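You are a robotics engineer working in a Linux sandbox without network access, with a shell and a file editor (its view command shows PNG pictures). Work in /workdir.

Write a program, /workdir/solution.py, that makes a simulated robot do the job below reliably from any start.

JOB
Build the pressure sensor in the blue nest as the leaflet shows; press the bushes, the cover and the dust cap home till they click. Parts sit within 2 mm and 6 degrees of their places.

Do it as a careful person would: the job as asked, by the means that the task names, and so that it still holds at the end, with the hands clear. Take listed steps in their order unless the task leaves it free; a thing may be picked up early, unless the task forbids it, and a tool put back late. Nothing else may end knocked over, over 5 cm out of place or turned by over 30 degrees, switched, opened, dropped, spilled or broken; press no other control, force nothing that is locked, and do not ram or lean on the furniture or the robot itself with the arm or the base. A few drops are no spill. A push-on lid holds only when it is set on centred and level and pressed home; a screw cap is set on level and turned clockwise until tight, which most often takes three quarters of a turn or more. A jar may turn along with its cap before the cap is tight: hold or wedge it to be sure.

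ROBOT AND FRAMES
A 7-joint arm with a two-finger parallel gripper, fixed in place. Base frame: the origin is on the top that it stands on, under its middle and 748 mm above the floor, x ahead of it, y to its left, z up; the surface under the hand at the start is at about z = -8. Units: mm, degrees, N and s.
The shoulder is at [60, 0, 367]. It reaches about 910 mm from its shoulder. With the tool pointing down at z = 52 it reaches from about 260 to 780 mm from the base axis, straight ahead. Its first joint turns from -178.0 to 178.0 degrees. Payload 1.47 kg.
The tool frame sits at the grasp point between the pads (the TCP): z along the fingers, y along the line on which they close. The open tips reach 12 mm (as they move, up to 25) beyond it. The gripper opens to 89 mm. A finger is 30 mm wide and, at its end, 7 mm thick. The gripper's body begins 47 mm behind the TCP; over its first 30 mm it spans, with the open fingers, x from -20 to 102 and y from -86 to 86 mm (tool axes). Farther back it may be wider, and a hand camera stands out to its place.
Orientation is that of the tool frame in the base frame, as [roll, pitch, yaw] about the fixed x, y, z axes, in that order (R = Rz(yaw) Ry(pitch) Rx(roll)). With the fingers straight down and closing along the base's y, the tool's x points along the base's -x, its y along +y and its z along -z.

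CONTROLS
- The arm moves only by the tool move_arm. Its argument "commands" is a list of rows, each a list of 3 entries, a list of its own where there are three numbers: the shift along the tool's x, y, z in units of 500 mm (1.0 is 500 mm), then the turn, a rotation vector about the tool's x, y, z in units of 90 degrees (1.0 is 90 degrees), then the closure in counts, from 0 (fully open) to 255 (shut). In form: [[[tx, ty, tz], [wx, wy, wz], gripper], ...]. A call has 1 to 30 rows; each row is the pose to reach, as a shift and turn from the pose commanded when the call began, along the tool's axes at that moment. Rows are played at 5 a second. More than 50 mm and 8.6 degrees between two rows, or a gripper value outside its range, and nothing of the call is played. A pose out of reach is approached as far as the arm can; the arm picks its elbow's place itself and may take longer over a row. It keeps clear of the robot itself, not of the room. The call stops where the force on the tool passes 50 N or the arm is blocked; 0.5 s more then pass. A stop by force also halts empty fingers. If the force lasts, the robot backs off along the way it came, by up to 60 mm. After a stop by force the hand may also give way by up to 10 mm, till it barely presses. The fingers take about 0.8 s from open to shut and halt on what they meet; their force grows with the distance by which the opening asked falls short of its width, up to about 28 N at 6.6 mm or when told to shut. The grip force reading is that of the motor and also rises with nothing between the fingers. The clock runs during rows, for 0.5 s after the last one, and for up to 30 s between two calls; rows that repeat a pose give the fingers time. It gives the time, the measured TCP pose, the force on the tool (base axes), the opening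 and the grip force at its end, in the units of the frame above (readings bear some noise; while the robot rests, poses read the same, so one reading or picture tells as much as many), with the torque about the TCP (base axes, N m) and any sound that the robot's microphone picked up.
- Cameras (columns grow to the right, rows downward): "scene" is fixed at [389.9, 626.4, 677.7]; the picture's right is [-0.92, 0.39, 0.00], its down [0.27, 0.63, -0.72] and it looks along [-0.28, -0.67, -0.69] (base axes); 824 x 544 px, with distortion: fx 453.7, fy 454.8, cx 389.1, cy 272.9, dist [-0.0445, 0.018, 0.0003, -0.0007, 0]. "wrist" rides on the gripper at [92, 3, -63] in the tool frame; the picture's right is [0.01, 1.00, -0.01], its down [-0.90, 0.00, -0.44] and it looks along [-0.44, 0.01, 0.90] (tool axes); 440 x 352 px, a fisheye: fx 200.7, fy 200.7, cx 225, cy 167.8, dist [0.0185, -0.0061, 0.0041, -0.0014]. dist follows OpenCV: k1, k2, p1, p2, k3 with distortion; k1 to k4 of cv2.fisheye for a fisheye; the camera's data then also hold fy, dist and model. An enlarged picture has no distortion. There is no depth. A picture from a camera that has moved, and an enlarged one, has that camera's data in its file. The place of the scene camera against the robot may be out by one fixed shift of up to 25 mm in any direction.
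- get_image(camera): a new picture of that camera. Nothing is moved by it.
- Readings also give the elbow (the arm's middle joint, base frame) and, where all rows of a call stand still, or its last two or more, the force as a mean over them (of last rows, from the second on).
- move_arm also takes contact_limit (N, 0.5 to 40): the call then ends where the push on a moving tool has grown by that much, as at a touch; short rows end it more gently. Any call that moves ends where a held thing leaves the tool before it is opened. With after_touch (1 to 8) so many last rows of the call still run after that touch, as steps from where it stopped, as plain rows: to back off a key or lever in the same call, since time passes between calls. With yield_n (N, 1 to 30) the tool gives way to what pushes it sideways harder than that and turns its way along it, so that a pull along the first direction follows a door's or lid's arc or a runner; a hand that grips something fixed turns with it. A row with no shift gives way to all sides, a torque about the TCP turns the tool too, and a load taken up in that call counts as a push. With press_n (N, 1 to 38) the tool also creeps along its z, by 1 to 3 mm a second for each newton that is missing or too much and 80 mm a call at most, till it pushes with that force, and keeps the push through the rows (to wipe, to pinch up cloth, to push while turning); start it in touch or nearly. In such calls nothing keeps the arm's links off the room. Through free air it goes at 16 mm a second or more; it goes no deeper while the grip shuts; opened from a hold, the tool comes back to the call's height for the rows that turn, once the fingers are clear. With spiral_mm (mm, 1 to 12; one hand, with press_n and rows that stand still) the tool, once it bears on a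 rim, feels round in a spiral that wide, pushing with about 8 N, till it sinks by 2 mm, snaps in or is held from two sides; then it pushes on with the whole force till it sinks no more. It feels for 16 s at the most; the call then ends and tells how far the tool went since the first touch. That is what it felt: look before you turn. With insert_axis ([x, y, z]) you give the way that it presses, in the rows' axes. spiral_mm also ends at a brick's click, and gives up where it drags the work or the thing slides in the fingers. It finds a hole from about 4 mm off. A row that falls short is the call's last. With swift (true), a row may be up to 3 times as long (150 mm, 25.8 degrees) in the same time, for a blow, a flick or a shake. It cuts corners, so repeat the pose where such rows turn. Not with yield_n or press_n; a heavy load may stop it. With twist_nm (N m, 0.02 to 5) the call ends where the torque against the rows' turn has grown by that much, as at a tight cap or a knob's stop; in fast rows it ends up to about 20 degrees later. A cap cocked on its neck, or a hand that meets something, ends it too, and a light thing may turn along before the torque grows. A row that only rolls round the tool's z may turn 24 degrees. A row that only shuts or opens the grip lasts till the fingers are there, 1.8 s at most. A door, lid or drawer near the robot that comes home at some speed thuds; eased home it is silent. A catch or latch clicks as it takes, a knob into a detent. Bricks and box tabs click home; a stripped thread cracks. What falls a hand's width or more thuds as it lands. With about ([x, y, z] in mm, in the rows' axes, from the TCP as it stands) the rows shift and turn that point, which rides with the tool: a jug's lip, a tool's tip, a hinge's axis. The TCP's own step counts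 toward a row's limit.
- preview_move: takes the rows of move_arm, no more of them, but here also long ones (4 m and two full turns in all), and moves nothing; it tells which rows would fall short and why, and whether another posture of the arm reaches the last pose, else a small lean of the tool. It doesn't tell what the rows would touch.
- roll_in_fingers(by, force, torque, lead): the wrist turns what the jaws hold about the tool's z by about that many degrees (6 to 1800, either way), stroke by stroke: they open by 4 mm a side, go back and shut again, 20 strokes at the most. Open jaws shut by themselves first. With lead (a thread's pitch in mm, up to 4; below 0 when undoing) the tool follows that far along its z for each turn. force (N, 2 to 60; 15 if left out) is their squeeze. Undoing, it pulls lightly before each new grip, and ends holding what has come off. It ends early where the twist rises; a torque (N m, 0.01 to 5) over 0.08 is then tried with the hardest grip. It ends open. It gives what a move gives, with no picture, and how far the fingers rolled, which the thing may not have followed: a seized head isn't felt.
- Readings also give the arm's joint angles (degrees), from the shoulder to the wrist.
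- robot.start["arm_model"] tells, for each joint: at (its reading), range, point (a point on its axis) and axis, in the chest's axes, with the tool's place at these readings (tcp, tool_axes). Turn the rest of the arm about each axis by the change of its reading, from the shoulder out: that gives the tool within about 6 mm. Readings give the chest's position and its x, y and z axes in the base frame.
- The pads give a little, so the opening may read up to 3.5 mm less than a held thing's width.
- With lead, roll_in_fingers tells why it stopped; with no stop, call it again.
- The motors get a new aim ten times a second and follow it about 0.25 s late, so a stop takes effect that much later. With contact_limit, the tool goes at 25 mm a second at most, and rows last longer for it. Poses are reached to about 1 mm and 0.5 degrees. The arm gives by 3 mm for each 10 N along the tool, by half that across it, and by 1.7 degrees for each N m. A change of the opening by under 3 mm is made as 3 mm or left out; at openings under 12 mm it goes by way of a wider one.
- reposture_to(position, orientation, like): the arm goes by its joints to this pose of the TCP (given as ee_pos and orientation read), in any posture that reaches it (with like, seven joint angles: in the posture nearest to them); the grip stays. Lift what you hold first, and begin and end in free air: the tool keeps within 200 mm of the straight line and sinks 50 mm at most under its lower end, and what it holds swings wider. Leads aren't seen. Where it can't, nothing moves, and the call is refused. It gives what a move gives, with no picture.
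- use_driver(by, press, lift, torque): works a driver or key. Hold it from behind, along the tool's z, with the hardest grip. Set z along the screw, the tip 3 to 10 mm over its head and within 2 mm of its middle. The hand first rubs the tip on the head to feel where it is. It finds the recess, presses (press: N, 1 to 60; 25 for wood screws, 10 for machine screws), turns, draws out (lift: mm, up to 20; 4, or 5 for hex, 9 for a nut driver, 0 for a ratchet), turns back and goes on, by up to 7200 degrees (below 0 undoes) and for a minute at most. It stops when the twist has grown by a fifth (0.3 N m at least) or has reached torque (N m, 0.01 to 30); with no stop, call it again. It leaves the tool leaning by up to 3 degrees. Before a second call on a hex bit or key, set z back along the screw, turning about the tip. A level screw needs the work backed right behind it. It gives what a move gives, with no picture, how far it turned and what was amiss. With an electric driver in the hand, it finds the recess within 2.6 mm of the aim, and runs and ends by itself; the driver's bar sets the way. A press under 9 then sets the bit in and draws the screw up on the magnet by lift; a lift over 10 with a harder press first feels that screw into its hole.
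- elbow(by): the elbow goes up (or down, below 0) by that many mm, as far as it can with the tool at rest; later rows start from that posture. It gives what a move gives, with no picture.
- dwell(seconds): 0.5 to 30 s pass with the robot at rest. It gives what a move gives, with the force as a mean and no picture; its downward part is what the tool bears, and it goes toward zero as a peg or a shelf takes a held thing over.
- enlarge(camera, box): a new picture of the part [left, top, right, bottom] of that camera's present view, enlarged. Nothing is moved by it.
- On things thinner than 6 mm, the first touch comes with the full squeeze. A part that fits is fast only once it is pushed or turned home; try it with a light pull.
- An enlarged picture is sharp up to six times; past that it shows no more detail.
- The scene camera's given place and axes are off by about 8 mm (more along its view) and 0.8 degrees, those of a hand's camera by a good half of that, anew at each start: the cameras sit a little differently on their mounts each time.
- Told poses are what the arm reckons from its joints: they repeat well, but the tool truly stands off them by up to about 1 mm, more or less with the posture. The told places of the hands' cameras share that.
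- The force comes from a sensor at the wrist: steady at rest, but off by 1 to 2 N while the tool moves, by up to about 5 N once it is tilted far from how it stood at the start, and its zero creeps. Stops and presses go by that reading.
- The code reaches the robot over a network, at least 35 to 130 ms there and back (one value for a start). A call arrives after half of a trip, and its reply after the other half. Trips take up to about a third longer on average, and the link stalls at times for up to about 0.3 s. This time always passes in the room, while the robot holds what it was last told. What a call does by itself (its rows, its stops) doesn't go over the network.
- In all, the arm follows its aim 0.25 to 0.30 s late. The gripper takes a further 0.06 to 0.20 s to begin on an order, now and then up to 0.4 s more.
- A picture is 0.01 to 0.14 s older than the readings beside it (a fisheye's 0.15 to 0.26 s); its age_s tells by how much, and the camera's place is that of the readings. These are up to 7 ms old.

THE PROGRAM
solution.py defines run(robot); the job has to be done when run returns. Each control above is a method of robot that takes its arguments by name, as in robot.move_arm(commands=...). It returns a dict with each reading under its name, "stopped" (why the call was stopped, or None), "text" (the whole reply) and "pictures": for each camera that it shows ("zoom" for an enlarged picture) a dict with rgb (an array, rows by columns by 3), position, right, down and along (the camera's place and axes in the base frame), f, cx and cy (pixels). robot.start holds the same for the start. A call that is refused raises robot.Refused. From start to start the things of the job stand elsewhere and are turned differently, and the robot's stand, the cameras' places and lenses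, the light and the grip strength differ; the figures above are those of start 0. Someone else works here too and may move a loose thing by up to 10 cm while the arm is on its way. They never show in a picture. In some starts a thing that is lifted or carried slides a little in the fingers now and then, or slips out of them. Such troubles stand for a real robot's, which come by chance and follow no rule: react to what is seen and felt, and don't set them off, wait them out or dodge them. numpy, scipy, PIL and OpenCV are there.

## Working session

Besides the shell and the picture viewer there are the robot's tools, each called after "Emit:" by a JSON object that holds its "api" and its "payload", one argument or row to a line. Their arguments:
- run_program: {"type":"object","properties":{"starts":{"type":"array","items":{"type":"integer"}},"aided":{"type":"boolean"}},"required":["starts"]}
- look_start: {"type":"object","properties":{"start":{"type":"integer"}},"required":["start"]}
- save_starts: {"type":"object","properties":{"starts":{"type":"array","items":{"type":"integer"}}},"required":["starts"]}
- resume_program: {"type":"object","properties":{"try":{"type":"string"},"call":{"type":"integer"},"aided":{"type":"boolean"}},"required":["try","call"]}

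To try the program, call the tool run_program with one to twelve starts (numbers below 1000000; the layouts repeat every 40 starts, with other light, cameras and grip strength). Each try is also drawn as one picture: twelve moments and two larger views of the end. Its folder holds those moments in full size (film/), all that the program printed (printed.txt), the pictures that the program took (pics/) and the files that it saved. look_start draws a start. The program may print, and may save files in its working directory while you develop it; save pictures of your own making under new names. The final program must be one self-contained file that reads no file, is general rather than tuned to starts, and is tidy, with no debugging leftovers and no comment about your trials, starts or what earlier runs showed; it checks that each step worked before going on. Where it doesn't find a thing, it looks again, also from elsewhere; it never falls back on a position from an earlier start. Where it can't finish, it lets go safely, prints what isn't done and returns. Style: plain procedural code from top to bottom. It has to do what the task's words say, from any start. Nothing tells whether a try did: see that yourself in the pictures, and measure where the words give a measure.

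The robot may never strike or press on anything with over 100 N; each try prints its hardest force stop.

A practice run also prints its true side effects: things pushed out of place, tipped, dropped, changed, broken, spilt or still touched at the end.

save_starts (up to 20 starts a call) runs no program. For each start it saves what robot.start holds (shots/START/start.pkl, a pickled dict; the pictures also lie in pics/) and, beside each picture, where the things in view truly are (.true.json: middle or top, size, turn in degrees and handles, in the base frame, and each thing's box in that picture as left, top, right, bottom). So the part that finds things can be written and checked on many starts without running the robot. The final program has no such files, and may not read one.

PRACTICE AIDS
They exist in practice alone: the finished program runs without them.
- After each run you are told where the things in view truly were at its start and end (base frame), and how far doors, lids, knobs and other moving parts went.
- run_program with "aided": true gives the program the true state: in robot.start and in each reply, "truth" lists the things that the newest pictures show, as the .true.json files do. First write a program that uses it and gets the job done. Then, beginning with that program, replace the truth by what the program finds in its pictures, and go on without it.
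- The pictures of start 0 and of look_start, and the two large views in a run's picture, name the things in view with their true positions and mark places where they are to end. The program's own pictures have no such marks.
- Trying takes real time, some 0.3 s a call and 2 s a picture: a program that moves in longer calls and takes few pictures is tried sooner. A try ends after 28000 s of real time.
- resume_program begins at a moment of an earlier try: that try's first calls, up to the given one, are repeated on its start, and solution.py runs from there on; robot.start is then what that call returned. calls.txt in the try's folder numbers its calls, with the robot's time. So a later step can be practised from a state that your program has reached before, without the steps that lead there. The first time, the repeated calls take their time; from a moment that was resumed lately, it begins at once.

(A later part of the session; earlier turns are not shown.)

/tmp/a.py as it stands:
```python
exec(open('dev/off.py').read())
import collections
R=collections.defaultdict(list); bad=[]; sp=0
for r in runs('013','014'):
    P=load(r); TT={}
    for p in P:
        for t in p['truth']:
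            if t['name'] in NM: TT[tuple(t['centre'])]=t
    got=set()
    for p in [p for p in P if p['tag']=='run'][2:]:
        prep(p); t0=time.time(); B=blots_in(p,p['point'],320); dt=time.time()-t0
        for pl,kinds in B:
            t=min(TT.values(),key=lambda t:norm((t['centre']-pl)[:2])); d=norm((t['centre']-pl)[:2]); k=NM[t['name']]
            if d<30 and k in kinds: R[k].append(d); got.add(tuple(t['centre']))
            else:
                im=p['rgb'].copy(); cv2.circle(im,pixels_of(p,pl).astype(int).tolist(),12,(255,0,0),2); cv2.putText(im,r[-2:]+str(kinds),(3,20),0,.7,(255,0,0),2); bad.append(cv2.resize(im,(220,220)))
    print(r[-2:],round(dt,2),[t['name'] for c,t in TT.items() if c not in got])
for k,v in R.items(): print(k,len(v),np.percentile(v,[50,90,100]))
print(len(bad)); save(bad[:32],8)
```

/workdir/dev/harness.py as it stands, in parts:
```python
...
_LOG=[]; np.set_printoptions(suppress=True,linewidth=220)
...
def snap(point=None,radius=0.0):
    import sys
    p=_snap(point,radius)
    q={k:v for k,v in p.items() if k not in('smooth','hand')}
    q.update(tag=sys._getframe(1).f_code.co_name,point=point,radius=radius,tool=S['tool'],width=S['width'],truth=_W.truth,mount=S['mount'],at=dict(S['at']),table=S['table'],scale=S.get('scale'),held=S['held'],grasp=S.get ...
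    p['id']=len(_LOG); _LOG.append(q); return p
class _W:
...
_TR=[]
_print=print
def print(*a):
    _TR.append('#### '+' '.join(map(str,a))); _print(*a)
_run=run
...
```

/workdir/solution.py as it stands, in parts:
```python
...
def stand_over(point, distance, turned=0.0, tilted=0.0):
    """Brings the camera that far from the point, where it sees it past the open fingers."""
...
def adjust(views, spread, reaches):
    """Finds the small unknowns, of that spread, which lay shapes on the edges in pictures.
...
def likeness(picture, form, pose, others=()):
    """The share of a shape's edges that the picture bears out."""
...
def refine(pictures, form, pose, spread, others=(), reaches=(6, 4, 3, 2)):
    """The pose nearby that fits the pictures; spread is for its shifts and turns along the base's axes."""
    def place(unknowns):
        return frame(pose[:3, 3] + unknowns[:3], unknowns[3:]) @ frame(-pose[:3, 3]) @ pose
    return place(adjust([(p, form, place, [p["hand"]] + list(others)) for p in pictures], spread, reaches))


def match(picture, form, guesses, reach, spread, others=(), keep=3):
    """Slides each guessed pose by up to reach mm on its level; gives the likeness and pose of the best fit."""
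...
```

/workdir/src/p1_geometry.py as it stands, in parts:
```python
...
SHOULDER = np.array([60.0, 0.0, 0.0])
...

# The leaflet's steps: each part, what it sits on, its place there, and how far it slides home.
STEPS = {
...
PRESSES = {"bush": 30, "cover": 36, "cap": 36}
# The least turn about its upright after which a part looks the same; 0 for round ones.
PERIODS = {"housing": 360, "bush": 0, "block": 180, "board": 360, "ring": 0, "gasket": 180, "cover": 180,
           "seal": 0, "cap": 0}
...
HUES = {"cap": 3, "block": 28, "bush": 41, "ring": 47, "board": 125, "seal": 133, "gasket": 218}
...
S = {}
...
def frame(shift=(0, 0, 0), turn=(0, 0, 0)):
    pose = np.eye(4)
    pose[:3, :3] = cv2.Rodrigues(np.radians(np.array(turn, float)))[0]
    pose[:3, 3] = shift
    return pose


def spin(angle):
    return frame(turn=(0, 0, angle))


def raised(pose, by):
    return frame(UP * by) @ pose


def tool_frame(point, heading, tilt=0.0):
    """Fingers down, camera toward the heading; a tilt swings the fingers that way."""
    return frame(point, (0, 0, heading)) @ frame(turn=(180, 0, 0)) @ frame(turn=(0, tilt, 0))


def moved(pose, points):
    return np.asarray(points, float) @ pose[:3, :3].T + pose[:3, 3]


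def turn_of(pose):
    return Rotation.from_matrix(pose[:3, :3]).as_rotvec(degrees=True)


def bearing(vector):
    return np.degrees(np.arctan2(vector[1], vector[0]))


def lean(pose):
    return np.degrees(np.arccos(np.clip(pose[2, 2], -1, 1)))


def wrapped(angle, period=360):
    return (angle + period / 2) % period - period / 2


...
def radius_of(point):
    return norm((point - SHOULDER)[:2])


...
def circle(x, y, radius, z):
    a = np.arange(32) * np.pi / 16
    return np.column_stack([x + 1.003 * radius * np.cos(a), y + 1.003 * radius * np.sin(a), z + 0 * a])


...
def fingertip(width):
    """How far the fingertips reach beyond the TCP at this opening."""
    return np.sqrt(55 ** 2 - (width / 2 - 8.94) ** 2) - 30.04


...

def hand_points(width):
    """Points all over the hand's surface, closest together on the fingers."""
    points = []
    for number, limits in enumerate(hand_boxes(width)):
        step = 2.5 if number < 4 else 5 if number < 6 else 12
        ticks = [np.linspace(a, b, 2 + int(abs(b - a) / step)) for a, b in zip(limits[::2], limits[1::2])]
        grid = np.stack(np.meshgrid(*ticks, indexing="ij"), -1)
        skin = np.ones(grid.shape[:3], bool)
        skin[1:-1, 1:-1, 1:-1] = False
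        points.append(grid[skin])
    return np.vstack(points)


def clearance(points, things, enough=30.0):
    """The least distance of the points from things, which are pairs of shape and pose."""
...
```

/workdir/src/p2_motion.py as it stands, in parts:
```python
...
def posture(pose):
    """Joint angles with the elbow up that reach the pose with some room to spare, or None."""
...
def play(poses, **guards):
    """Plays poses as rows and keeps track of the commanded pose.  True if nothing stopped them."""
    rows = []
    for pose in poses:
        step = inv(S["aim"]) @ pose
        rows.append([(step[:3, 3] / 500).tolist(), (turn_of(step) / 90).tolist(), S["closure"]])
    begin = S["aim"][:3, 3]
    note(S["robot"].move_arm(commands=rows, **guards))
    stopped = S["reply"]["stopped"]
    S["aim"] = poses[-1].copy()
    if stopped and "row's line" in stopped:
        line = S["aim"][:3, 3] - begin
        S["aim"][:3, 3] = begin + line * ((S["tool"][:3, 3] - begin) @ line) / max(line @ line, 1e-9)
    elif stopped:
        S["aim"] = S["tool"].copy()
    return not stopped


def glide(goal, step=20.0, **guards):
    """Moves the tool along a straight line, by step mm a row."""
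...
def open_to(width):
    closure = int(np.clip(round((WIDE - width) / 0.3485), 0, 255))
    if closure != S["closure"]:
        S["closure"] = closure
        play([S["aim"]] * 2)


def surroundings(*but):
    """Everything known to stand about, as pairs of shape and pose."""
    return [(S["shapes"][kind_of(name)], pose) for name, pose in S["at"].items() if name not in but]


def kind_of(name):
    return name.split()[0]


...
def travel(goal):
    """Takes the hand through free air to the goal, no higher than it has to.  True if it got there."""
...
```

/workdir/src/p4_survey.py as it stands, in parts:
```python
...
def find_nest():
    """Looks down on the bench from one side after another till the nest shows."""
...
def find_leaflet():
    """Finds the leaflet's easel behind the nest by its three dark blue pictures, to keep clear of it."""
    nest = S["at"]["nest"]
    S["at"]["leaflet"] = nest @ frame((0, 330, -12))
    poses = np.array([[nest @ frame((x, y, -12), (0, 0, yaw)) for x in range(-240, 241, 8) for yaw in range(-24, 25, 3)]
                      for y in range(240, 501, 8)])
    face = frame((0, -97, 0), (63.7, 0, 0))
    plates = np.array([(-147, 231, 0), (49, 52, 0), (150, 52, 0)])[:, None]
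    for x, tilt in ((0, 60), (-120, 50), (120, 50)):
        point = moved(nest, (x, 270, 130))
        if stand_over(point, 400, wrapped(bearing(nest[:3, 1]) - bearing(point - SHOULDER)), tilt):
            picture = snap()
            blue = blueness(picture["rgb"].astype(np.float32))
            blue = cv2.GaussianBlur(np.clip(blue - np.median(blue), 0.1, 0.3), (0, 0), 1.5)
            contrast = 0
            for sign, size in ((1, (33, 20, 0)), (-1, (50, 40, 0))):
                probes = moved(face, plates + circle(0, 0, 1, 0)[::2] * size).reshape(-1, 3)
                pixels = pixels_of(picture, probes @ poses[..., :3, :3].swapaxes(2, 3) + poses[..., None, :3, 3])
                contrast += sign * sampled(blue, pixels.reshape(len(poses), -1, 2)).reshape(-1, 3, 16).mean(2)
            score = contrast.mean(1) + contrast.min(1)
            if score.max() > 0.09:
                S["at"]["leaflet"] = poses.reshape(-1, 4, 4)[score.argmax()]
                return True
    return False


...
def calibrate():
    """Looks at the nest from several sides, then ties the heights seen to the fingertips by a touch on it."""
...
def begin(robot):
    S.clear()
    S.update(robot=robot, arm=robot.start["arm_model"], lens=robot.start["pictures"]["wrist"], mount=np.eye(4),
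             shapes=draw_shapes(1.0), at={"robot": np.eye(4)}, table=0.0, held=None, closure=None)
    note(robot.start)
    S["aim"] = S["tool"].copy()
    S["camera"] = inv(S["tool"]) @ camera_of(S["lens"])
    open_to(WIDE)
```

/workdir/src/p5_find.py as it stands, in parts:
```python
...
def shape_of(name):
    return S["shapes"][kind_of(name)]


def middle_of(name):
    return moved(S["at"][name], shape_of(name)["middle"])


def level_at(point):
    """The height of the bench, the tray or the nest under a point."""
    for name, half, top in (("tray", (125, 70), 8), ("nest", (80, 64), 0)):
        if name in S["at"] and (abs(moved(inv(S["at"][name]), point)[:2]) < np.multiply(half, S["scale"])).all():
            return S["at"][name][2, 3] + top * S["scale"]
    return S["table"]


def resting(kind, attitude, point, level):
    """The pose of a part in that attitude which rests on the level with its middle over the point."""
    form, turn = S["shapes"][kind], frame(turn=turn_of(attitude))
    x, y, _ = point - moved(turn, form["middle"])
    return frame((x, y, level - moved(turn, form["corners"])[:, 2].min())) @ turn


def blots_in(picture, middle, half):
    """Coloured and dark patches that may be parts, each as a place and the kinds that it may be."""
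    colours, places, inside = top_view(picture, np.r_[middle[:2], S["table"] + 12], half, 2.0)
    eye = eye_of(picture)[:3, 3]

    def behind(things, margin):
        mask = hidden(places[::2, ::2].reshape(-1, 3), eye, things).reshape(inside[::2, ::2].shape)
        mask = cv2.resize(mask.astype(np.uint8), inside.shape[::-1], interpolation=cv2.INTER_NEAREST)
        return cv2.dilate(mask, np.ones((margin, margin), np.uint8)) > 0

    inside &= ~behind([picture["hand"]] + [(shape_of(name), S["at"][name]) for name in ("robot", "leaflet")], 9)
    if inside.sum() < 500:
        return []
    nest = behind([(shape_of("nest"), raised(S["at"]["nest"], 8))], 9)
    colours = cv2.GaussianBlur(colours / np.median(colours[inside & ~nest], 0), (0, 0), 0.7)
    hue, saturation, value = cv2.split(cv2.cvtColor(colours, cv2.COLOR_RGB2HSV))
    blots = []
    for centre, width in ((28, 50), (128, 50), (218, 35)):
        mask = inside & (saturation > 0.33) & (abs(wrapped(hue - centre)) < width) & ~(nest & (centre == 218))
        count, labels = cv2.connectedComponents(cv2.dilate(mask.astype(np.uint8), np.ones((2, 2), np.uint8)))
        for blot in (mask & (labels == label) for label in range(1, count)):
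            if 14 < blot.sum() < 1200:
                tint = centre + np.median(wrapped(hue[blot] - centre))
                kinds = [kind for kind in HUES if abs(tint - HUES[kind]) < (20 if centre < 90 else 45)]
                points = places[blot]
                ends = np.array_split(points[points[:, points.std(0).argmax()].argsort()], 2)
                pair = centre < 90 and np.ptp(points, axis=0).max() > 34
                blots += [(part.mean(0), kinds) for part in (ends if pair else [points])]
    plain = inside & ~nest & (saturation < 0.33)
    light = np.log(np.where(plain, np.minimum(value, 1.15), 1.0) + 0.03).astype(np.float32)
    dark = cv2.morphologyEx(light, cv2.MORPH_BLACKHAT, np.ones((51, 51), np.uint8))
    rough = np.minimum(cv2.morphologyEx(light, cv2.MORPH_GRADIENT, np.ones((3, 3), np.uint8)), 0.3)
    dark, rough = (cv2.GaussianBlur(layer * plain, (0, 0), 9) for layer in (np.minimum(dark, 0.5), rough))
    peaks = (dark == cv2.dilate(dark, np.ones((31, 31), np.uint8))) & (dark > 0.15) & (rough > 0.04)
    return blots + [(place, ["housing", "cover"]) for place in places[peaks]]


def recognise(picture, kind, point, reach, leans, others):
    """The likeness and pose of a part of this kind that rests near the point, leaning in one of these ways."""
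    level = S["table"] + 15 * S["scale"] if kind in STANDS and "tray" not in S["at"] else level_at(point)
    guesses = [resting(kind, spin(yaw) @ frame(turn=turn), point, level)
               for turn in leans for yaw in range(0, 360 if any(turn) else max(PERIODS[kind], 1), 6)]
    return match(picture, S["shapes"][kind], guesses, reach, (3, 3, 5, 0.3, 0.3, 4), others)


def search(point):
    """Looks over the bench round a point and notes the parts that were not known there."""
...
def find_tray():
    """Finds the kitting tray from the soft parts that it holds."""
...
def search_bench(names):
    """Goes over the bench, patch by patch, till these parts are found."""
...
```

View /workdir/view/s.png

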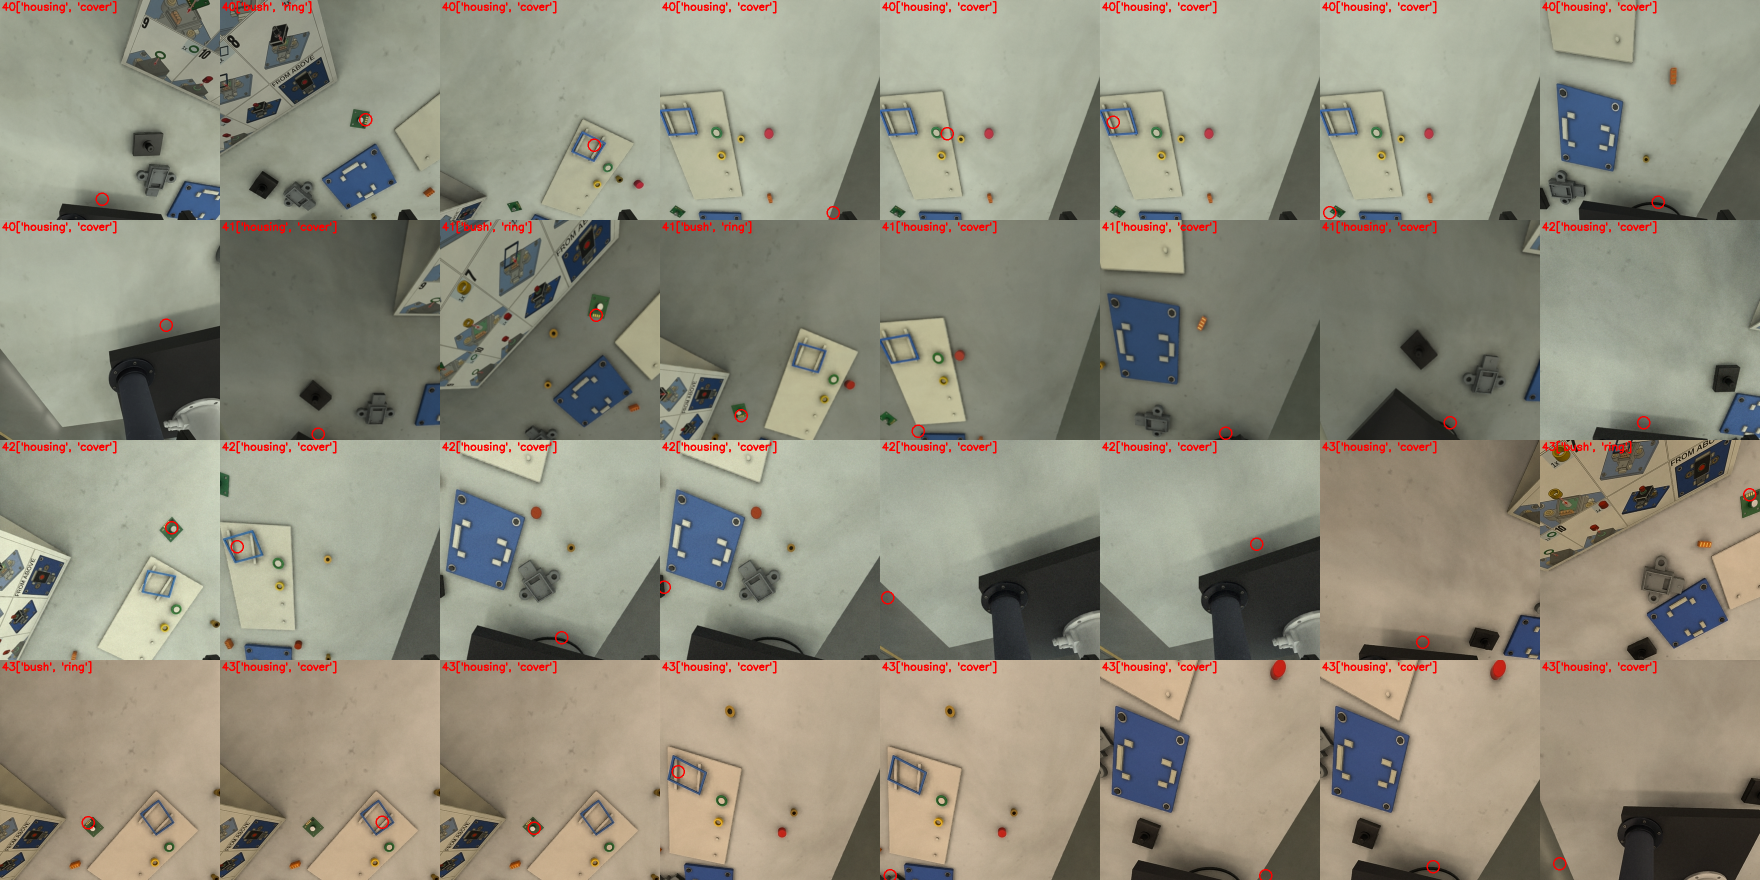

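```bash
cd /workdir && python3 - <<'E'
s=open('src/p5_find.py').read()
a=s.index('    blots = []\n'); b=s.index('def recognise')
s=s[:a]+'''    blots = []
    for centre, least, join in ((128, 0.25, 4), (218, 0.33, 6), (28, 0.33, 2)):
        mask = inside & (saturation > least) & (abs(wrapped(hue - centre)) < 48) & ~(nest & (centre == 218))
        count, labels = cv2.connectedComponents(grown(mask, join).astype(np.uint8))
        for blot in (mask & (labels == label) for label in range(1, count)):
            if 18 < blot.sum() < 1200:
                tint = centre + np.median(wrapped(hue[blot] - centre))
                kinds = [kind for kind in HUES if abs(tint - HUES[kind]) < (20 if centre < 90 else 45)]
                points = places[blot]
                ends = np.array_split(points[points[:, points.std(0).argmax()].argsort()], 2)
                pair = centre < 90 and np.ptp(points, axis=0).max() > 36
                blots += [(part.mean(0), kinds) for part in (ends if pair else [points])]
    plain = inside & ~nest & ~grown(saturation > 0.33, 3)
    light = np.log(np.minimum(value, 1.15) + 0.03)
    dark = cv2.morphologyEx(light * plain, cv2.MORPH_BLACKHAT, np.ones((51, 51), np.uint8))
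    rough = cv2.morphologyEx(light, cv2.MORPH_GRADIENT, np.ones((3, 3), np.uint8))
    dark, rough = (cv2.GaussianBlur(np.minimum(layer, 0.5) * plain, (0, 0), 9) for layer in (dark, rough))
    peaks = (dark == cv2.dilate(dark, np.ones((31, 31), np.uint8))) & (dark > 0.15) & (rough > 0.03)
    S['dbg']=list(zip(dark[peaks],rough[peaks]))
    return blots + [(place, ["housing", "cover"]) for place in places[peaks]]


'''+s[b:]
s=s.replace("return cv2.dilate(mask, np.ones((margin, margin), np.uint8)) > 0","return grown(mask, 9)").replace("def behind(things, margin)","def behind(things)").replace("], 9)\n","])\n")
s=s.replace('def blots_in','''def grown(mask, size):
    return cv2.dilate(mask.astype(np.uint8), np.ones((size, size), np.uint8)) > 0


def blots_in''')
open('src/p5_find.py','w').write(s)
s=open('/tmp/a.py').read()
s=s.replace("            if d<30 and k in kinds","            if 'cover' in kinds: q=S['dbg'].pop(0); n=k if d<30 and k in kinds else 'no'; R['d'+n].append(q[0]); R['r'+n].append(q[1])\n            if d<30 and k in kinds").replace('[50,90,100]','[0,10,25,50,75,90,100]')
open('/tmp/a.py','w').write(s)
E
python3 /tmp/a.py | grep -v '\[\]$'
```

```text
dno 99 [0.15 0.17 0.22 0.32 0.39 0.45 0.5 ]
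rno 99 [0.03 0.03 0.04 0.05 0.15 0.19 0.29]
dhousing 38 [0.34 0.36 0.4  0.43 0.46 0.48 0.49]
rhousing 38 [0.15 0.19 0.19 0.22 0.25 0.26 0.29]
housing 38 [ 1.39  5.98  9.22 12.86 18.35 24.89 29.2 ]
dcover 37 [0.38 0.43 0.45 0.46 0.46 0.47 0.47]
rcover 37 [0.17 0.19 0.22 0.23 0.25 0.26 0.28]
cover 37 [ 1.47  2.26  3.35  4.72  6.02 10.35 25.3 ]
board 42 [ 0.58  3.69  4.73  7.86 12.   16.27 22.94]
block 41 [ 0.06  0.51  1.17  2.78  4.91 10.6  15.3 ]
bush 72 [ 0.15  0.44  0.81  1.47  2.78  5.07 10.22]
seal 30 [0.21 0.66 0.9  1.46 1.97 2.54 5.61]
gasket 30 [ 0.94  1.17  1.5   2.45  4.51 20.73 25.93]
cap 38 [ 0.14  0.79  1.56  2.78  3.65  4.69 10.05]
ring 33 [1.86 2.39 2.9  3.74 4.35 5.5  8.68]
109
```

```bash
cd /workdir && python3 - <<'E'
s=open('src/p5_find.py').read()
s=s.replace('''(0, 0), 9) for layer in (dark, rough))
    peaks = (dark == cv2.dilate(dark, np.ones((31, 31), np.uint8))) & (dark > 0.15) & (rough > 0.03)
''','''(0, 0), 13) for layer in (dark, rough))
    peaks = (dark == cv2.dilate(dark, np.ones((25, 25), np.uint8))) & (dark > 0.22) & (rough > 0.1)
''')
open('src/p5_find.py','w').write(s)
E
python3 /tmp/a.py | grep -v '\[\]$'; sed -i "/S\['dbg'\]/d" src/p5_find.py; grep -n "move_arm\|spiral" runs/011*/calls.txt | head -5; cat dev/base.py | head -60
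```

```text
46 0.06 ['open housing']
dhousing 40 [0.22 0.29 0.34 0.36 0.4  0.41 0.42]
rhousing 40 [0.14 0.17 0.18 0.21 0.22 0.23 0.25]
housing 40 [ 1.39  4.61  7.63 10.86 16.46 18.67 29.28]
dcover 37 [0.27 0.33 0.35 0.36 0.37 0.39 0.42]
rcover 37 [0.14 0.16 0.18 0.19 0.21 0.22 0.25]
cover 37 [ 1.28  2.12  3.35  4.72  7.54 12.3  25.3 ]
board 42 [ 0.58  3.69  4.73  7.86 12.   16.27 22.94]
block 41 [ 0.06  0.51  1.17  2.78  4.91 10.6  15.3 ]
bush 72 [ 0.15  0.44  0.81  1.47  2.78  5.07 10.22]
seal 30 [0.21 0.66 0.9  1.46 1.97 2.54 5.61]
gasket 30 [ 0.94  1.17  1.5   2.45  4.51 20.73 25.93]
cap 38 [ 0.14  0.79  1.56  2.78  3.65  4.69 10.05]
ring 33 [1.86 2.39 2.9  3.74 4.35 5.5  8.68]
dno 16 [0.27 0.29 0.31 0.33 0.37 0.38 0.41]
rno 16 [0.11 0.12 0.13 0.14 0.15 0.15 0.15]
26
3:3 5.0 s move_arm
4:4 5.9 s move_arm
5:5 6.7 s move_arm
6:6 8.3 s move_arm
7:7 9.1 s move_arm
import numpy as np, cv2, pickle, time
from scipy.spatial.transform import Rotation as Rot
LOG=[]
S={}
def pose_of(r):
    return np.array(r['ee_pos'],float), Rot.from_euler('xyz',r['orientation'],degrees=True).as_matrix()
def down(az,tilt=0.0):
    a=np.radians(az); x=np.array([np.cos(a),np.sin(a),0]); z=np.array([0,0,-1.]); 
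    return np.column_stack([x,np.cross(z,x),z])@Rot.from_euler('y',tilt,degrees=True).as_matrix()
def rows_to(p0,R0,way,grip,step=45,turn=8):
    rows=[]; p,R=p0,R0
    for q,Q in way:
        w=Rot.from_matrix(R.T@Q).as_rotvec()
        n=max(1,int(np.ceil(max(np.linalg.norm(q-p)/step,np.degrees(np.linalg.norm(w))/turn))))
        for i in range(1,n+1):
            pi=p+(q-p)*i/n; Ri=R@Rot.from_rotvec(w*i/n).as_matrix()
            rows.append([list(R0.T@(pi-p0)/500),list(Rot.from_matrix(R0.T@Ri).as_rotvec()/(np.pi/2)),grip])
        p,R=q,Q
    return rows
def go(robot,q,Q=None,grip=None,step=45,**kw):
    if grip is not None: S['grip']=grip
    q=np.array(q,float)
    while True:
        p,R=pose_of(S['r'])
        rows=rows_to(p,R,[(q,R if Q is None else Q)],S['grip'],step)
        t=time.time()
        S['r']=r=robot.move_arm(commands=rows[:30],**kw)
        if len(rows)<=30 or r['stopped']: break
    p,R=pose_of(r)
    print('go',q.round(1),'err',(p-q).round(2),None if Q is None else Rot.from_matrix(R@Q.T).as_rotvec(degrees=True).round(2),r['stopped'],r['ft_force'],r['gripper_width'],r['joint angles'],list(r['pictures']),round(time.time()-t,2))
    return r
def snap(robot,tag,box=None,cam='wrist'):
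    t=time.time()
    r=robot.get_image(camera=cam) if box is None else robot.enlarge(camera=cam,box=[int(b) for b in box])
    p=dict(list(r['pictures'].values())[0]); p['tag']=tag; p['pose']=pose_of(S['r']); p['truth']=r.get('truth'); p['box']=box; p['width']=S['r']['gripper_width']; p['q']=S['r']['joint angles']
    LOG.append(p); print('snap',len(LOG)-1,tag)
    return p
def begin(robot):
    S['r']=robot.start; S['grip']=0
    if 'wrist' in robot.start['pictures']: w=robot.start['pictures']['wrist']
    else: w=robot.get_image(camera='wrist')['pictures']['wrist']
    p,R=pose_of(robot.start)
    S['cp']=R.T@(w['position']-p); S['cR']=R.T@np.column_stack([w['right'],w['down'],w['along']]); S['w']=w
    print('cam',S['cp'],S['cR'])
def fish(X):
    p,R=pose_of(S['r']); w=S['w']
    c=((np.atleast_2d(X)-p)@R-S['cp'])@S['cR']
    rr=np.hypot(c[:,0],c[:,1]); th=np.arctan2(rr,c[:,2]); k=w['dist']
    d=th*(1+k[0]*th**2+k[1]*th**4+k[2]*th**6+k[3]*th**8)/np.maximum(rr,1e-9)
    return np.column_stack([w['cx']+w['f']*d*c[:,0],w['cy']+w['fy']*d*c[:,1]]),np.linalg.norm(c,axis=1)
def zoom(robot,tag,X,rad):
    uv,d=fish(np.array(X,float)); h=max(S['w']['f']*rad/d[0],20); u,v=uv[0]
    h=min(h,175); u=np.clip(u,h,440-h); v=np.clip(v,h,352-h)
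    return snap(robot,tag,[u-h,v-h,u+h,v+h])
def dump(): pickle.dump(LOG,open('log.pkl','wb'))
def fk(q):
    A=S['arm']; R=np.eye(3); t=np.array([0,0,367.]); P=[];W=[]
    for a,p,d in zip(A['axis'],A['point'],np.radians(np.array(q)-A['at'])):
        a=np.array(a)/np.linalg.norm(a); p=np.array(p); P.append(R@p+t); W.append(R@a)
        r=cv2.Rodrigues(a*d)[0]; t=t+R@(p-r@p); R=R@r
```

```bash
cd /workdir && python3 - <<'E'
s=open('src/p5_find.py').read()
s=s.replace("(dark > 0.22) & (rough > 0.1)","(dark > 0.14) & (rough > 0.075)")
s+='''def neighbours(name):
    """What may hide some of a part."""
    return surroundings(name, "robot", "leaflet", "tray")


def close_up(name, margin=4):
    return snap(middle_of(name), 0.6 * shape_of(name)["size"] + margin)


def levelled(pose):
    return frame(pose[:3, 3], (0, 0, bearing(pose[:3, 0])))


def settle_on(name, pictures):
    """Fits a part's pose to close pictures of it.  True if they all bear it out."""
    form, others = shape_of(name), neighbours(name)
    pose = refine(pictures, form, S["at"][name], (2, 2, 3, 3, 3, 3), others, (12, 8, 6, 4, 3, 2))
    if lean(pose) < 2.5:
        pose = refine(pictures, form, levelled(pose), (1, 1, 1, 0.01, 0.01, 2), others, (4, 3, 2))
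    S["at"][name] = pose
    shares = [likeness(picture, form, pose, others) for picture in pictures]
    report(name, pictures, shares)  # DEV
    return min(shares) > 0.4


def inspect(name):
    """Takes a close look at a part from two sides.  Gives the pictures, or None if it is not there."""
    pictures = []
    for tilt in (10, -20):
        if stand_over(middle_of(name), 175, 0, tilt):
            pictures.append(close_up(name, 8))
            if len(pictures) == 1:
                _, S["at"][name] = match(pictures[0], shape_of(name), [S["at"][name]], 10, (2, 2, 3, 2, 2, 4),
                                         neighbours(name))
    return pictures if pictures and settle_on(name, pictures) else None


def locate(name):
    """Finds a part: where it was last seen, else round that spot, else anywhere on the bench."""
    for _ in range(3):
        if name in S["at"]:
            point = middle_of(name)
            pictures = inspect(name)
            if pictures:
                return pictures
            del S["at"][name]
            search(point)
        if not search_bench([name]):
            break
    return None


'''
open('src/p5_find.py','w').write(s)
s=open('src/p1_geometry.py').read()
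a=s.index("# The leaflet's steps"); b=s.index("# The least turn")
s=s[:a]+'''# The leaflet's steps: each part, what it sits on, its seat there, how far it slides
# down to that seat, and how far above it the fingers have to let go.
STEPS = {
    "housing": ("nest", (0, 12, 0), 7, 0),
    "bush 1": ("housing", (40, 0, 0), 13, 6.5),
    "bush 2": ("housing", (-40, 0, 0), 13, 6.5),
    "block": ("housing", (0, -19, 13), 7, 2.7),
    "board": ("housing", (0, 6, 20), 5, 0),
    "ring": ("board", (0, 0, 1.6), 13, 2.2),
    "gasket": ("housing", (0, 0, 16), 9, 8),
    "cover": ("housing", (0, 0, 20), 5, 0),
    "seal": ("cover", (0, 0, 22.6), 23.4, 1),
    "cap": ("cover", (0, 0, 33), 13, 0),
}
ROUND = tuple(range(0, 360, 15))
# The ways to grip each part: the spot, how far the fingertips go past it, the width there, the hand's headings.
GRIPS = {
    "housing": [((0, -5, 22), 5, 42, (90, -90)), ((0, 0, 22), 5, 56, (0, 180))],
    "bush": [((0, 0, 15), 4.5, 16, ROUND)],
    "block": [((0, 0, 14), 3.5, 10, (0, 180)), ((0, 0, 14), 3.5, 24, (90, -90))],
    "board": [((0, 0, 11), 4.5, 12, ROUND)],
    "ring": [((0, 0, 5.5), 3, 19, ROUND)],
    "gasket": [((23.2 * s, 0, 3), 3.6, 3.6, (90, -90)) for s in (1, -1)]
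              + [((0, 30.2 * s, 3), 3.6, 3.6, (0, 180)) for s in (1, -1)],
    "cover": [((0, 0, 13), 7, 50, (90, -90)), ((0, 0, 34), 9, 15, ROUND)],
    "seal": [((0, 0, 2), 3, 23.8, ROUND)],
    "cap": [((0, 0, 11), 6, 20.4, ROUND)],
}
# How each part is pressed down: the height of the face, the fingers' opening, their headings, the greatest force.
PRESSES = {
    "housing": (20, 0, (90, -90), 8),
    "bush": (17, 0, ROUND, 37),
    "block": (18.4, 0, ROUND, 8),
    "board": (14.6, 0, ROUND, 5),
    "ring": (8, 14, ROUND, 6),
    "gasket": (4, 44, (90, -90), 8),
    "cover": (46, 0, ROUND, 37),
    "seal": (4, 17, ROUND, 12),
    "cap": (16, 0, ROUND, 37),
}
CLICKING = ("bush", "cover", "cap")
'''+s[b:]
open('src/p1_geometry.py','w').write(s)
s=open('src/p2_motion.py').read()
s=s.replace('''    elif stopped:
        S["aim"] = S["tool"].copy()
''','''    elif stopped:
        S["aim"] = S["tool"].copy()
    elif "press_n" in guards:
        S["aim"][2, 3] = S["tool"][2, 3] - 0.3 * guards["press_n"]
''')
open('src/p2_motion.py','w').write(s)
s=open('src/p4_survey.py').read()
s=s.replace("held=None, closure=None)","held=None, closure=None, snapped=set())")
open('src/p4_survey.py','w').write(s)
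E
cat > src/p6_hand.py <<'E'
# ---------------------------------------------------------------- planning

def seats_of(name, heading=None):
    """The poses in which a part is home; a round one is turned as the heading says, or every way."""
    parent, place, _, _ = STEPS[name]
    seat = S["at"][parent] @ frame(np.multiply(place, S["scale"]))
    period = PERIODS[kind_of(name)]
    if not period and heading is not None:
        return [seat @ spin(heading - bearing(seat[:3, 0]))]
    return [seat @ spin(turn) for turn in range(0, 360, period or 15)]


def misfit(name):
    """How far a part is from home: sideways, in height, and in degrees."""
    pose = S["at"][name]
    off = min((inv(seat) @ pose for seat in seats_of(name, bearing(pose[:3, 0]))), key=lambda o: norm(turn_of(o)))
    return norm(off[:2, 3]), off[2, 3], norm(turn_of(off))


def awkwardness(tool, opening, things, rise=35):
    """What it costs to bring the open hand down to this pose, or infinity where it cannot be done."""
    points = moved(raised(tool, 2), hand_points(opening))
    if points[:, 2].min() < S["table"] + 0.3:
        return np.inf
    room = clearance(points, things, 6)
    if room < 0.8 or posture(tool) is None or posture(raised(tool, rise)) is None:
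        return np.inf
    if clearance(points, [(shape_of(name), S["at"][name]) for name in ("robot", "leaflet")]) < 15:
        return np.inf
    return abs(wrapped(bearing(tool[:3, 1]) + 90 - bearing(tool[:3, 3] - SHOULDER))) / 45 + 4 / room


def holds_on(name, tilts):
    """Ways to grip a part where it lies, the handiest first: cost, the part's pose in the tool, width, opening."""
    holds, things = [], surroundings()
    for rank, (spot, depth, width, headings) in enumerate(GRIPS[kind_of(name)]):
        spot, depth, width = (np.multiply(value, S["scale"]) for value in (spot, depth, width))
        for heading, tilt in itertools.product(headings, tilts):
            axes = S["at"][name] @ tool_frame(spot, heading, tilt)
            if abs(axes[2, 1]) < 0.45 and axes[2, 2] < -0.4:
                corner = np.clip(30 * axes[2, 0], -12, 12) * bool(tilt)
                tool = axes @ frame((corner, 0, depth - fingertip(width)))
                for gap in (11, 6):
                    cost = awkwardness(tool, max(width + gap, 12.5), things) + 10 / gap + rank // 2 + rank / 10
                    if cost < np.inf:
                        holds.append((cost + (1 + axes[2, 2]) * 20, inv(tool) @ S["at"][name], width, max(width + gap, 12.5)))
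                        break
    return sorted(holds, key=lambda hold: hold[0])


def best_seat(name, grasp, width):
    """The cost and pose of the seat that is handiest for a part held like this."""
    let_go = STEPS[name][3] * S["scale"] + 0.7 * (name == "gasket")
    things = surroundings(name)
    return min(((awkwardness(raised(seat @ inv(grasp), let_go), max(width + 6, 12.5), things, 60), seat)
                for seat in seats_of(name)), key=lambda option: option[0])


def free_spots(name):
    """Places on the bench with room for a part and the fingers, the nearest first."""
    spots = [moved(S["at"]["nest"], (x, y, 0)) for x in range(-360, 481, 30) for y in range(-210, 211, 30)]
    spots = [np.r_[spot[:2], S["table"]] for spot in spots if 330 < radius_of(spot) < 580 and abs(bearing(spot)) < 80]
    reach = 0.5 * shape_of(name)["size"] + 35
    disc = np.vstack([circle(0, 0, radius, 1) for radius in np.arange(reach, 0, -9)])
    things = surroundings(name)
    spots = [spot for spot in spots if clearance(spot + disc, things, 6) > 5]
    return sorted(spots, key=lambda spot: norm(spot - middle_of(name)))[:12:2]


def plan_for(name):
    """A hold on the part, and where to set it down for a new grip; no such place if it can go straight home."""
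    if lean(S["at"][name]) < 30:
        options = [(hold[0] + best_seat(name, *hold[1:3])[0], hold) for hold in holds_on(name, (0,))[:8]]
        cost, hold = min(options + [(np.inf, None)], key=lambda option: option[0])
        if cost < np.inf:
            return hold, None
    holds, things = holds_on(name, range(-180, 180, 10)), surroundings(name)
    for hold, spot in itertools.product(holds[:40], free_spots(name)):
        handy = spin(bearing(spot - SHOULDER) - bearing(middle_of("nest") - SHOULDER)) @ S["at"]["nest"]
        for turn in (0, 30, -30, 60, -60, 90, -90, 135, -135, 180):
            place = resting(kind_of(name), spin(turn) @ handy, spot, S["table"])
            if awkwardness(place @ inv(hold[1]), hold[3], things) < np.inf:
                return hold, place
    return None, None


# ---------------------------------------------------------------- handling

def holding():
    """Whether the part is still between the fingers; if not, it is noted as lying under them."""
    if S["held"] and not -3.8 < S["width"] - S["grip width"] < 3.5 or S["held"] and S["width"] < 0.8:
        pose = S["tool"] @ S["grasp"]
        print("LOST", S["held"], S["width"], pose[:3, 3].round())  # DEV
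        S["at"][S["held"]] = resting(kind_of(S["held"]), pose, pose[:3, 3], level_at(pose[:3, 3]))
        S["held"] = None
    return bool(S["held"])


def pick(name, hold, pictures):
    """Grips a part and lifts it.  True if it came along."""
    _, grasp, width, opening = hold
    open_to(opening)
    if not travel(raised(S["at"][name] @ inv(grasp), 35 + 30 * (name == "cover"))):
        return False
    play([S["aim"]])
    before = S["at"][name]
    if not settle_on(name, pictures + [close_up(name)]):
        return False
    if not PERIODS[kind_of(name)]:
        S["at"][name] = S["at"][name] @ spin(-turn_of(inv(before) @ S["at"][name])[2])
    tool = S["at"][name] @ inv(grasp)
    play([raised(tool, S["aim"][2, 3] - tool[2, 3])])
    if glide(raised(tool, 5), 4, contact_limit=4):
        glide(tool, 1.2, contact_limit=3)
    if S["tool"][2, 3] - tool[2, 3] < 2.5:
        S["closure"] = 255
        play([S["aim"]] * 4)
        grasp = inv(S["tool"]) @ S["at"].pop(name)
        grasp[1, 3] = hold[1][1, 3]
        S.update({"held": name, "grasp": grasp, "grip width": width})
        print("  grip", round(width, 1), S["width"], (inv(tool) @ S["tool"])[:3, 3].round(1))  # DEV
        if not holding():
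            open_to(opening)
    if glide(raised(S["aim"], 12), 4):
        glide(raised(S["aim"], 23), 12)
    return holding()


def let_go():
    """Opens the fingers a little and draws them up and away."""
    S["at"][S["held"]] = S["tool"] @ S["grasp"]
    rise = 35 + 25 * (S["held"] == "cover")
    S["held"] = None
    open_to(max(S["grip width"] + 6, 12.5))
    glide(raised(S["aim"], 10), 4)
    glide(raised(S["aim"], rise - 10))


def see_held():
    """Fits the held part's pose in the tool to a picture.  Gives its likeness."""
    form, tool, grasp = shape_of(S["held"]), S["tool"], S["grasp"]
    picture = snap(moved(tool @ grasp, form["middle"]), 0.6 * form["size"] + 4)
    pinch = frame((0, 0, fingertip(S["width"]) - 4))

    def place(unknowns):
        return tool @ pinch @ frame(unknowns[:3], unknowns[3:]) @ inv(pinch) @ grasp

    change = adjust([(picture, form, place, [picture["hand"]])], (1, 0.5, 0.3, 0.5, 1, 1), (16, 10, 6, 4, 3, 2))
    share = likeness(picture, form, place(change))
    print("  held", picture["id"], change.round(2), round(share, 2))  # DEV
    if share > 0.35:
        S["grasp"] = inv(tool) @ place(change)
    mark(picture, S["held"], place(change))  # DEV
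    return share


def see_seat(name, seat):
    """The seat as it is seen from here, next to the held part."""
    parent = STEPS[name][0]
    form, pose = shape_of(parent), S["at"][parent]
    others = neighbours(parent) + [(shape_of(name), S["tool"] @ S["grasp"])]
    picture = snap(moved(seat, (0, 0, STEPS[name][2])), 0.5 * shape_of(name)["size"] + 28)
    seen = refine([picture], form, pose, (1, 1, 0.1, 0.01, 0.01, 0.3), others, (8, 6, 4, 3, 2))
    share = likeness(picture, form, seen, others)
    print("  seat", picture["id"], (S["tool"][:3, :3].T @ (seen - pose)[:3, 3]).round(2), turn_of(seen @ inv(pose))[2].round(2), round(share, 2))  # DEV
    mark(picture, parent, seen)  # DEV
    return seen @ inv(pose) @ seat if share > 0.3 else seat


def insert(name):
    """Sets the held part into its seat and lets go.  True if it went in."""
    _, _, slide, high = STEPS[name]
    slide, high = slide * S["scale"], high * S["scale"]
    cost, seat = best_seat(name, S["grasp"], S["grip width"])
    if not travel(raised(seat @ inv(S["grasp"]), slide + 28)) or not holding():
        return False
    see_held()
    glide(raised(seat @ inv(S["grasp"]), slide + 28))
    glide(raised(seat @ inv(S["grasp"]), slide + 4), 5, contact_limit=4)
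    for x, y in ((0, 0), (0, 0), (0.8, 0), (-0.8, 0), (0, 0.8), (0, -0.8), (1.6, 0), (-1.6, 0)):
        if not holding():
            return False
        see_held()
        tool = see_seat(name, seat) @ inv(S["grasp"]) @ frame((x, y, 0))
        glide(raised(tool, slide + 2))
        glide(raised(tool, high or -1), 1.2, contact_limit=3)
        off = inv(tool) @ S["tool"]
        print("  down", (x, y), off[:3, 3].round(2), turn_of(off).round(1), S["reply"]["ft_force"])  # DEV
        if -off[2, 3] < max(high + 1.8, slide - 6, min(slide - 2.2, 3)):
            let_go()
            S["at"][name] = seat
            return True
        glide(raised(tool, slide + 4), 3)
    return False


def set_down(place):
    """Sets the held part down on the bench."""
    tool = place @ inv(S["grasp"])
    if travel(raised(tool, 35)) and holding():
        see_held()
        tool = place @ inv(S["grasp"])
        if glide(raised(tool, 6), 5, contact_limit=4):
            glide(raised(tool, -2), 1.2, contact_limit=3)
        let_go()


def press(name):
    """Presses a part down with the fingertips, harder and harder till it clicks."""
    kind = kind_of(name)
    height, opening, headings, most = PRESSES[kind]
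    opening *= S["scale"]
    seat = seats_of(name)[0]
    tools = [seat @ tool_frame((0, 0, height * S["scale"] + fingertip(opening)), heading) for heading in headings]
    tool = min(tools, key=lambda tool: awkwardness(tool, opening, surroundings(name)))
    top = moved(S["at"][name], shape_of(name)["corners"])[:, 2].max() - moved(seat, (0, 0, height * S["scale"]))[2]
    open_to(opening)
    if not travel(raised(tool, max(top, STEPS[name][2] * bool(opening)) + 20)):
        return
    if opening:
        glide(raised(tool, max(top, STEPS[name][2]) + 3))
        tool = see_seat(name, seat) @ inv(seat) @ tool
        glide(raised(tool, max(top, STEPS[name][2]) + 2))
    if glide(raised(tool, top + 3), 4, contact_limit=4):
        glide(raised(tool, -3), 1.2, contact_limit=3)
    for force in np.linspace(0, most, 4)[1:] if kind in CLICKING else [most]:
        if not S["clicked"] or kind not in CLICKING:
            play([S["aim"]] * 8, press_n=float(force))
            print("  press", round(force), (inv(tool) @ S["tool"])[:3, 3].round(2), S["reply"]["ft_force"], S["clicked"])  # DEV
    glide(raised(S["aim"], 12), 4)
    glide(raised(tool, 45))


# ---------------------------------------------------------------- the job

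def assemble(name):
    """Does one step of the leaflet, looking after each move at what came of it.  True once the part is home."""
    kind, pressed = kind_of(name), 0
    S["clicked"] = False
    for _ in range(14):
        pictures = locate(name)
        if not pictures:
            return False
        aside, above, askew = misfit(name)
        print(name, "misfit", np.round((aside, above, askew), 1), "t", S["reply"]["t"])  # DEV
        if aside < 1.6 and abs(above) < 1.3 and askew < 4 and (S["clicked"] or kind not in CLICKING or pressed > 1):
            return True
        if aside < 3 and above < STEPS[name][2] + 2 and askew < 25 and pressed < 2:
            press(name)
            pressed += 1
            continue
        hold, place = plan_for(name)
        if hold is None:
            return False
        pressed = 0
        if pick(name, hold, pictures):
            S["clicked"] = False
            if place is None:
                insert(name)
            else:
                set_down(place)
        if holding():
            return False
    return False


def build():
    """Does the job.  Gives what kept it from being finished, or None."""
    if not find_nest():
        return "the nest was not found"
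    if not find_leaflet():
        return "the leaflet was not found"
    if not calibrate() and not calibrate():
        return "the nest could not be measured"
    search_bench(STEPS)
    find_tray()
    print("FOUND", [name for name in STEPS if name not in S["at"]], S["reply"]["t"])  # DEV
    for name in STEPS:
        if not assemble(name):
            return "the " + name + " could not be fitted, nor what follows it"
    return None


def run(robot):
    begin(robot)
    trouble = build()
    print("Not done: " + trouble + "." if trouble else "The sensor is built.")
E
cat >> dev/harness.py <<'E'
_NM={'open housing':'housing','flanged bush':'bush','contact block':'block','circuit board':'board','gel ring':'ring','cover gasket':'gasket','stem cover':'cover','stem seal':'seal','dust cap':'cap'}
def mark(p,name,pose): _LOG[p['id']]['fit']=(name,pose)
def report(name,pictures,shares):
    M=S['at'][name]; s=''
    for p in pictures: mark(p,name,M)
    ts=[t for t in _W.truth or [] if _NM.get(t['name'])==kind_of(name)]
    if ts:
        t=min(ts,key=lambda t:norm(t['centre']-M[:3,3])); s='err %s tilt %s'%((middle_of(name)-t['centre']).round(1),t.get('tilt'))
    print('  see',[p['id'] for p in pictures],np.round(shares,2),'lean %.1f'%lean(M),s)
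E
python3 - <<'E'
s=open('/workdir/dev/harness.py').read()
s=s.replace("_TR.append('#### '+' '.join(map(str,a))); _print(*a)","t=' '.join(map(str,a)); _TR.append('#### '+t)\n    if t.startswith(('Not done','The sensor','Traceback','LOST')): _print(t)")
open('/workdir/dev/harness.py','w').write(s)
s=open('/workdir/src/p6_hand.py').read()
s=s.replace('''neighbours(parent) + [(shape_of(name), S["tool"] @ S["grasp"])]''','''neighbours(parent) + [(shape_of(name), S["tool"] @ S["grasp"])] * bool(S["held"])''')
open('/workdir/src/p6_hand.py','w').write(s)
s=open('/workdir/src/p1_geometry.py').read()
s=s.replace("def hand_points","@functools.lru_cache(64)\ndef hand_points")
open('/workdir/src/p1_geometry.py','w').write(s)
E
cat > mk.sh <<'E'
cd /workdir; cat src/p*.py $1 dev/harness.py > solution.py; python3 -m py_compile solution.py
E
cat > tr.sh <<'E'
grep -h '^####' /workdir/runs/$1*/trace.txt | cut -c6-230
E
sh mk.sh
```

```text
(no output)
```

Emit:
{"api": "run_program", "payload": {
  "starts": [40,49],
  "aided": true
}}

```text
start 40: the program ran to its end; ended at 10 s after 9 calls; force stops 0; side effects: none; picture: runs/015_start40/film.png
truly, at the start (base frame, mm): open housing middle [117.0, 282.0, 5.0], turned 3.0 degrees; contact block middle [437.0, 53.0, 2.0], turned 15.0 degrees; circuit board middle [377.0, 358.0, 0.0], turned 43.0 degrees; gel ring middle [576.0, 177.0, 12.0], turned 4.0 degrees; cover gasket middle [652.0, 261.0, 10.0], turned 3.0 degrees; stem seal middle [630.0, 181.0, 10.0], turned -179.0 degrees; stem cover middle [62.0, 382.0, 17.0], turned -80.0 degrees; flanged bush middle [615.0, 126.0, 1.0], turned -106.0 degrees; flanged bush middle [257.0, 72.0, 1.0], turned -156.0 degrees; dust cap middle [627.0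, 59.0, 1.0], turned -141.0 degrees; leaflet middle [191.0, 583.0, 125.0], turned -11.0 degrees
truly, at the end (base frame, mm): open housing middle [117.0, 282.0, 5.0], turned 3.0 degrees; contact block middle [437.0, 53.0, 2.0], turned 15.0 degrees; circuit board middle [377.0, 358.0, 0.0], turned 43.0 degrees; gel ring middle [576.0, 177.0, 12.0], turned 4.0 degrees; cover gasket middle [652.0, 261.0, 10.0], turned 3.0 degrees; stem seal middle [630.0, 181.0, 10.0], turned -179.0 degrees; stem cover middle [62.0, 382.0, 17.0], turned -80.0 degrees; flanged bush middle [615.0, 126.0, 1.0], turned -106.0 degrees; flanged bush middle [257.0, 72.0, 1.0], turned -156.0 degrees; dust cap middle [627.0, 59.0, 1.0], turned -141.0 degrees; kitting board middle [571.0, 222.0, 2.0], turned 4.0 degrees; leaflet middle [191.0, 583.0, 125.0], turned -11.0 degrees
Traceback (most recent call last):
  File "solution.py", line 1246, in run
    try: _run(_W(robot))
         ~~~~^^^^^^^^^^^
  File "solution.py", line 1210, in run
    trouble = build()
  File "solution.py", line 1195, in build
    if not find_leaflet():
           ~~~~~~~~~~~~^^
  File "solution.py", line 685, in find_leaflet
    contrast += sign * sampled(blue, pixels.reshape(len(poses), -1, 2)).reshape(-1, 3, 16).mean(2)
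                       ~~~~~~~^^^^^^^^^^^^^^^^^^^^^^^^^^^^^^^^^^^^^^^^^
  File "solution.py", line 458, in sampled
    return cv2.remap(image, pixels.astype(np.float32), None, cv2.INTER_LINEAR, borderMode=cv2.BORDER_REPLICATE)
           ~~~~~~~~~^^^^^^^^^^^^^^^^^^^^^^^^^^^^^^^^^^^^^^^^^^^^^^^^^^^^^^^^^^^^^^^^^^^^^^^^^^^^^^^^^^^^^^^^^^^
cv2.error: OpenCV(4.12.0) /io/opencv/modules/imgproc/src/imgwarp.cpp:1713: error: (-215:Assertion failed) dst.cols < SHRT_MAX && dst.rows < SHRT_MAX && src.cols < SHRT_MAX && src.rows < SHRT_MAX in function 'remap'


real 8 cpu 1

start 49: the program ran to its end; ended at 11 s after 10 calls; force stops 0; side effects: none; picture: runs/015_start49/film.png
truly, at the start (base frame, mm): open housing middle [232.0, 213.0, 3.0], turned 2.0 degrees; contact block middle [349.0, 108.0, 0.0], turned 121.0 degrees; circuit board middle [432.0, 40.0, -2.0], turned 75.0 degrees; gel ring middle [534.0, -252.0, 9.0], turned -33.0 degrees; cover gasket middle [633.0, -239.0, 7.0], turned -41.0 degrees; stem seal middle [573.0, -277.0, 7.0], turned -46.0 degrees; stem cover middle [38.0, 287.0, 13.0], turned -142.0 degrees; flanged bush middle [404.0, -67.0, 0.0], turned -146.0 degrees; flanged bush middle [301.0, -249.0, 0.0], turned 162.0 degrees; dust cap middle [610.0, -44.0, -1.0], turned 40.0 degrees; leaflet middle [605.0, 236.0, 124.0], turned -40.0 degrees; kitting board middle [554.0, -219.0, 0.0], turned -33.0 degrees
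truly, at the end (base frame, mm): open housing middle [232.0, 213.0, 3.0], turned 2.0 degrees; contact block middle [349.0, 108.0, 0.0], turned 121.0 degrees; circuit board middle [432.0, 40.0, -2.0], turned 75.0 degrees; gel ring middle [534.0, -252.0, 9.0], turned -33.0 degrees; cover gasket middle [633.0, -239.0, 7.0], turned -41.0 degrees; stem seal middle [573.0, -277.0, 7.0], turned -46.0 degrees; stem cover middle [38.0, 287.0, 13.0], turned -142.0 degrees; flanged bush middle [404.0, -67.0, 0.0], turned -146.0 degrees; flanged bush middle [301.0, -249.0, 0.0], turned 162.0 degrees; dust cap middle [610.0, -44.0, -1.0], turned 40.0 degrees; kitting board middle [554.0, -219.0, 0.0], turned -33.0 degrees; leaflet middle [605.0, 236.0, 124.0], turned -40.0 degrees
Traceback (most recent call last):
  File "solution.py", line 1246, in run
    try: _run(_W(robot))
         ~~~~^^^^^^^^^^^
  File "solution.py", line 1210, in run
    trouble = build()
  File "solution.py", line 1195, in build
    if not find_leaflet():
           ~~~~~~~~~~~~^^
  File "solution.py", line 685, in find_leaflet
    contrast += sign * sampled(blue, pixels.reshape(len(poses), -1, 2)).reshape(-1, 3, 16).mean(2)
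                       ~~~~~~~^^^^^^^^^^^^^^^^^^^^^^^^^^^^^^^^^^^^^^^^^
  File "solution.py", line 458, in sampled
    return cv2.remap(image, pixels.astype(np.float32), None, cv2.INTER_LINEAR, borderMode=cv2.BORDER_REPLICATE)
           ~~~~~~~~~^^^^^^^^^^^^^^^^^^^^^^^^^^^^^^^^^^^^^^^^^^^^^^^^^^^^^^^^^^^^^^^^^^^^^^^^^^^^^^^^^^^^^^^^^^^
cv2.error: OpenCV(4.12.0) /io/opencv/modules/imgproc/src/imgwarp.cpp:1713: error: (-215:Assertion failed) dst.cols < SHRT_MAX && dst.rows < SHRT_MAX && src.cols < SHRT_MAX && src.rows < SHRT_MAX in function 'remap'


real 9 cpu 1
```

```bash
cd /workdir && python3 - <<'E'
s=open('src/p4_survey.py').read()
s=s.replace('''    poses = np.array([[nest @ frame((x, y, -12), (0, 0, yaw)) for x in range(-240, 241, 8) for yaw in range(-24, 25, 3)]
                      for y in range(240, 501, 8)])''','''    poses = np.array([nest @ frame((x, y, -12), (0, 0, yaw))
                      for x in range(-240, 241, 8) for y in range(250, 491, 8) for yaw in range(-21, 22, 3)])''')
s=s.replace("poses[..., :3, :3].swapaxes(2, 3) + poses[..., None, :3, 3]","poses[:, :3, :3].swapaxes(1, 2) + poses[:, None, :3, 3]").replace("pixels.reshape(len(poses), -1, 2)","pixels").replace("poses.reshape(-1, 4, 4)[score","poses[score")
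open('src/p4_survey.py','w').write(s)
E
sh mk.sh
```

```text
(no output)
```

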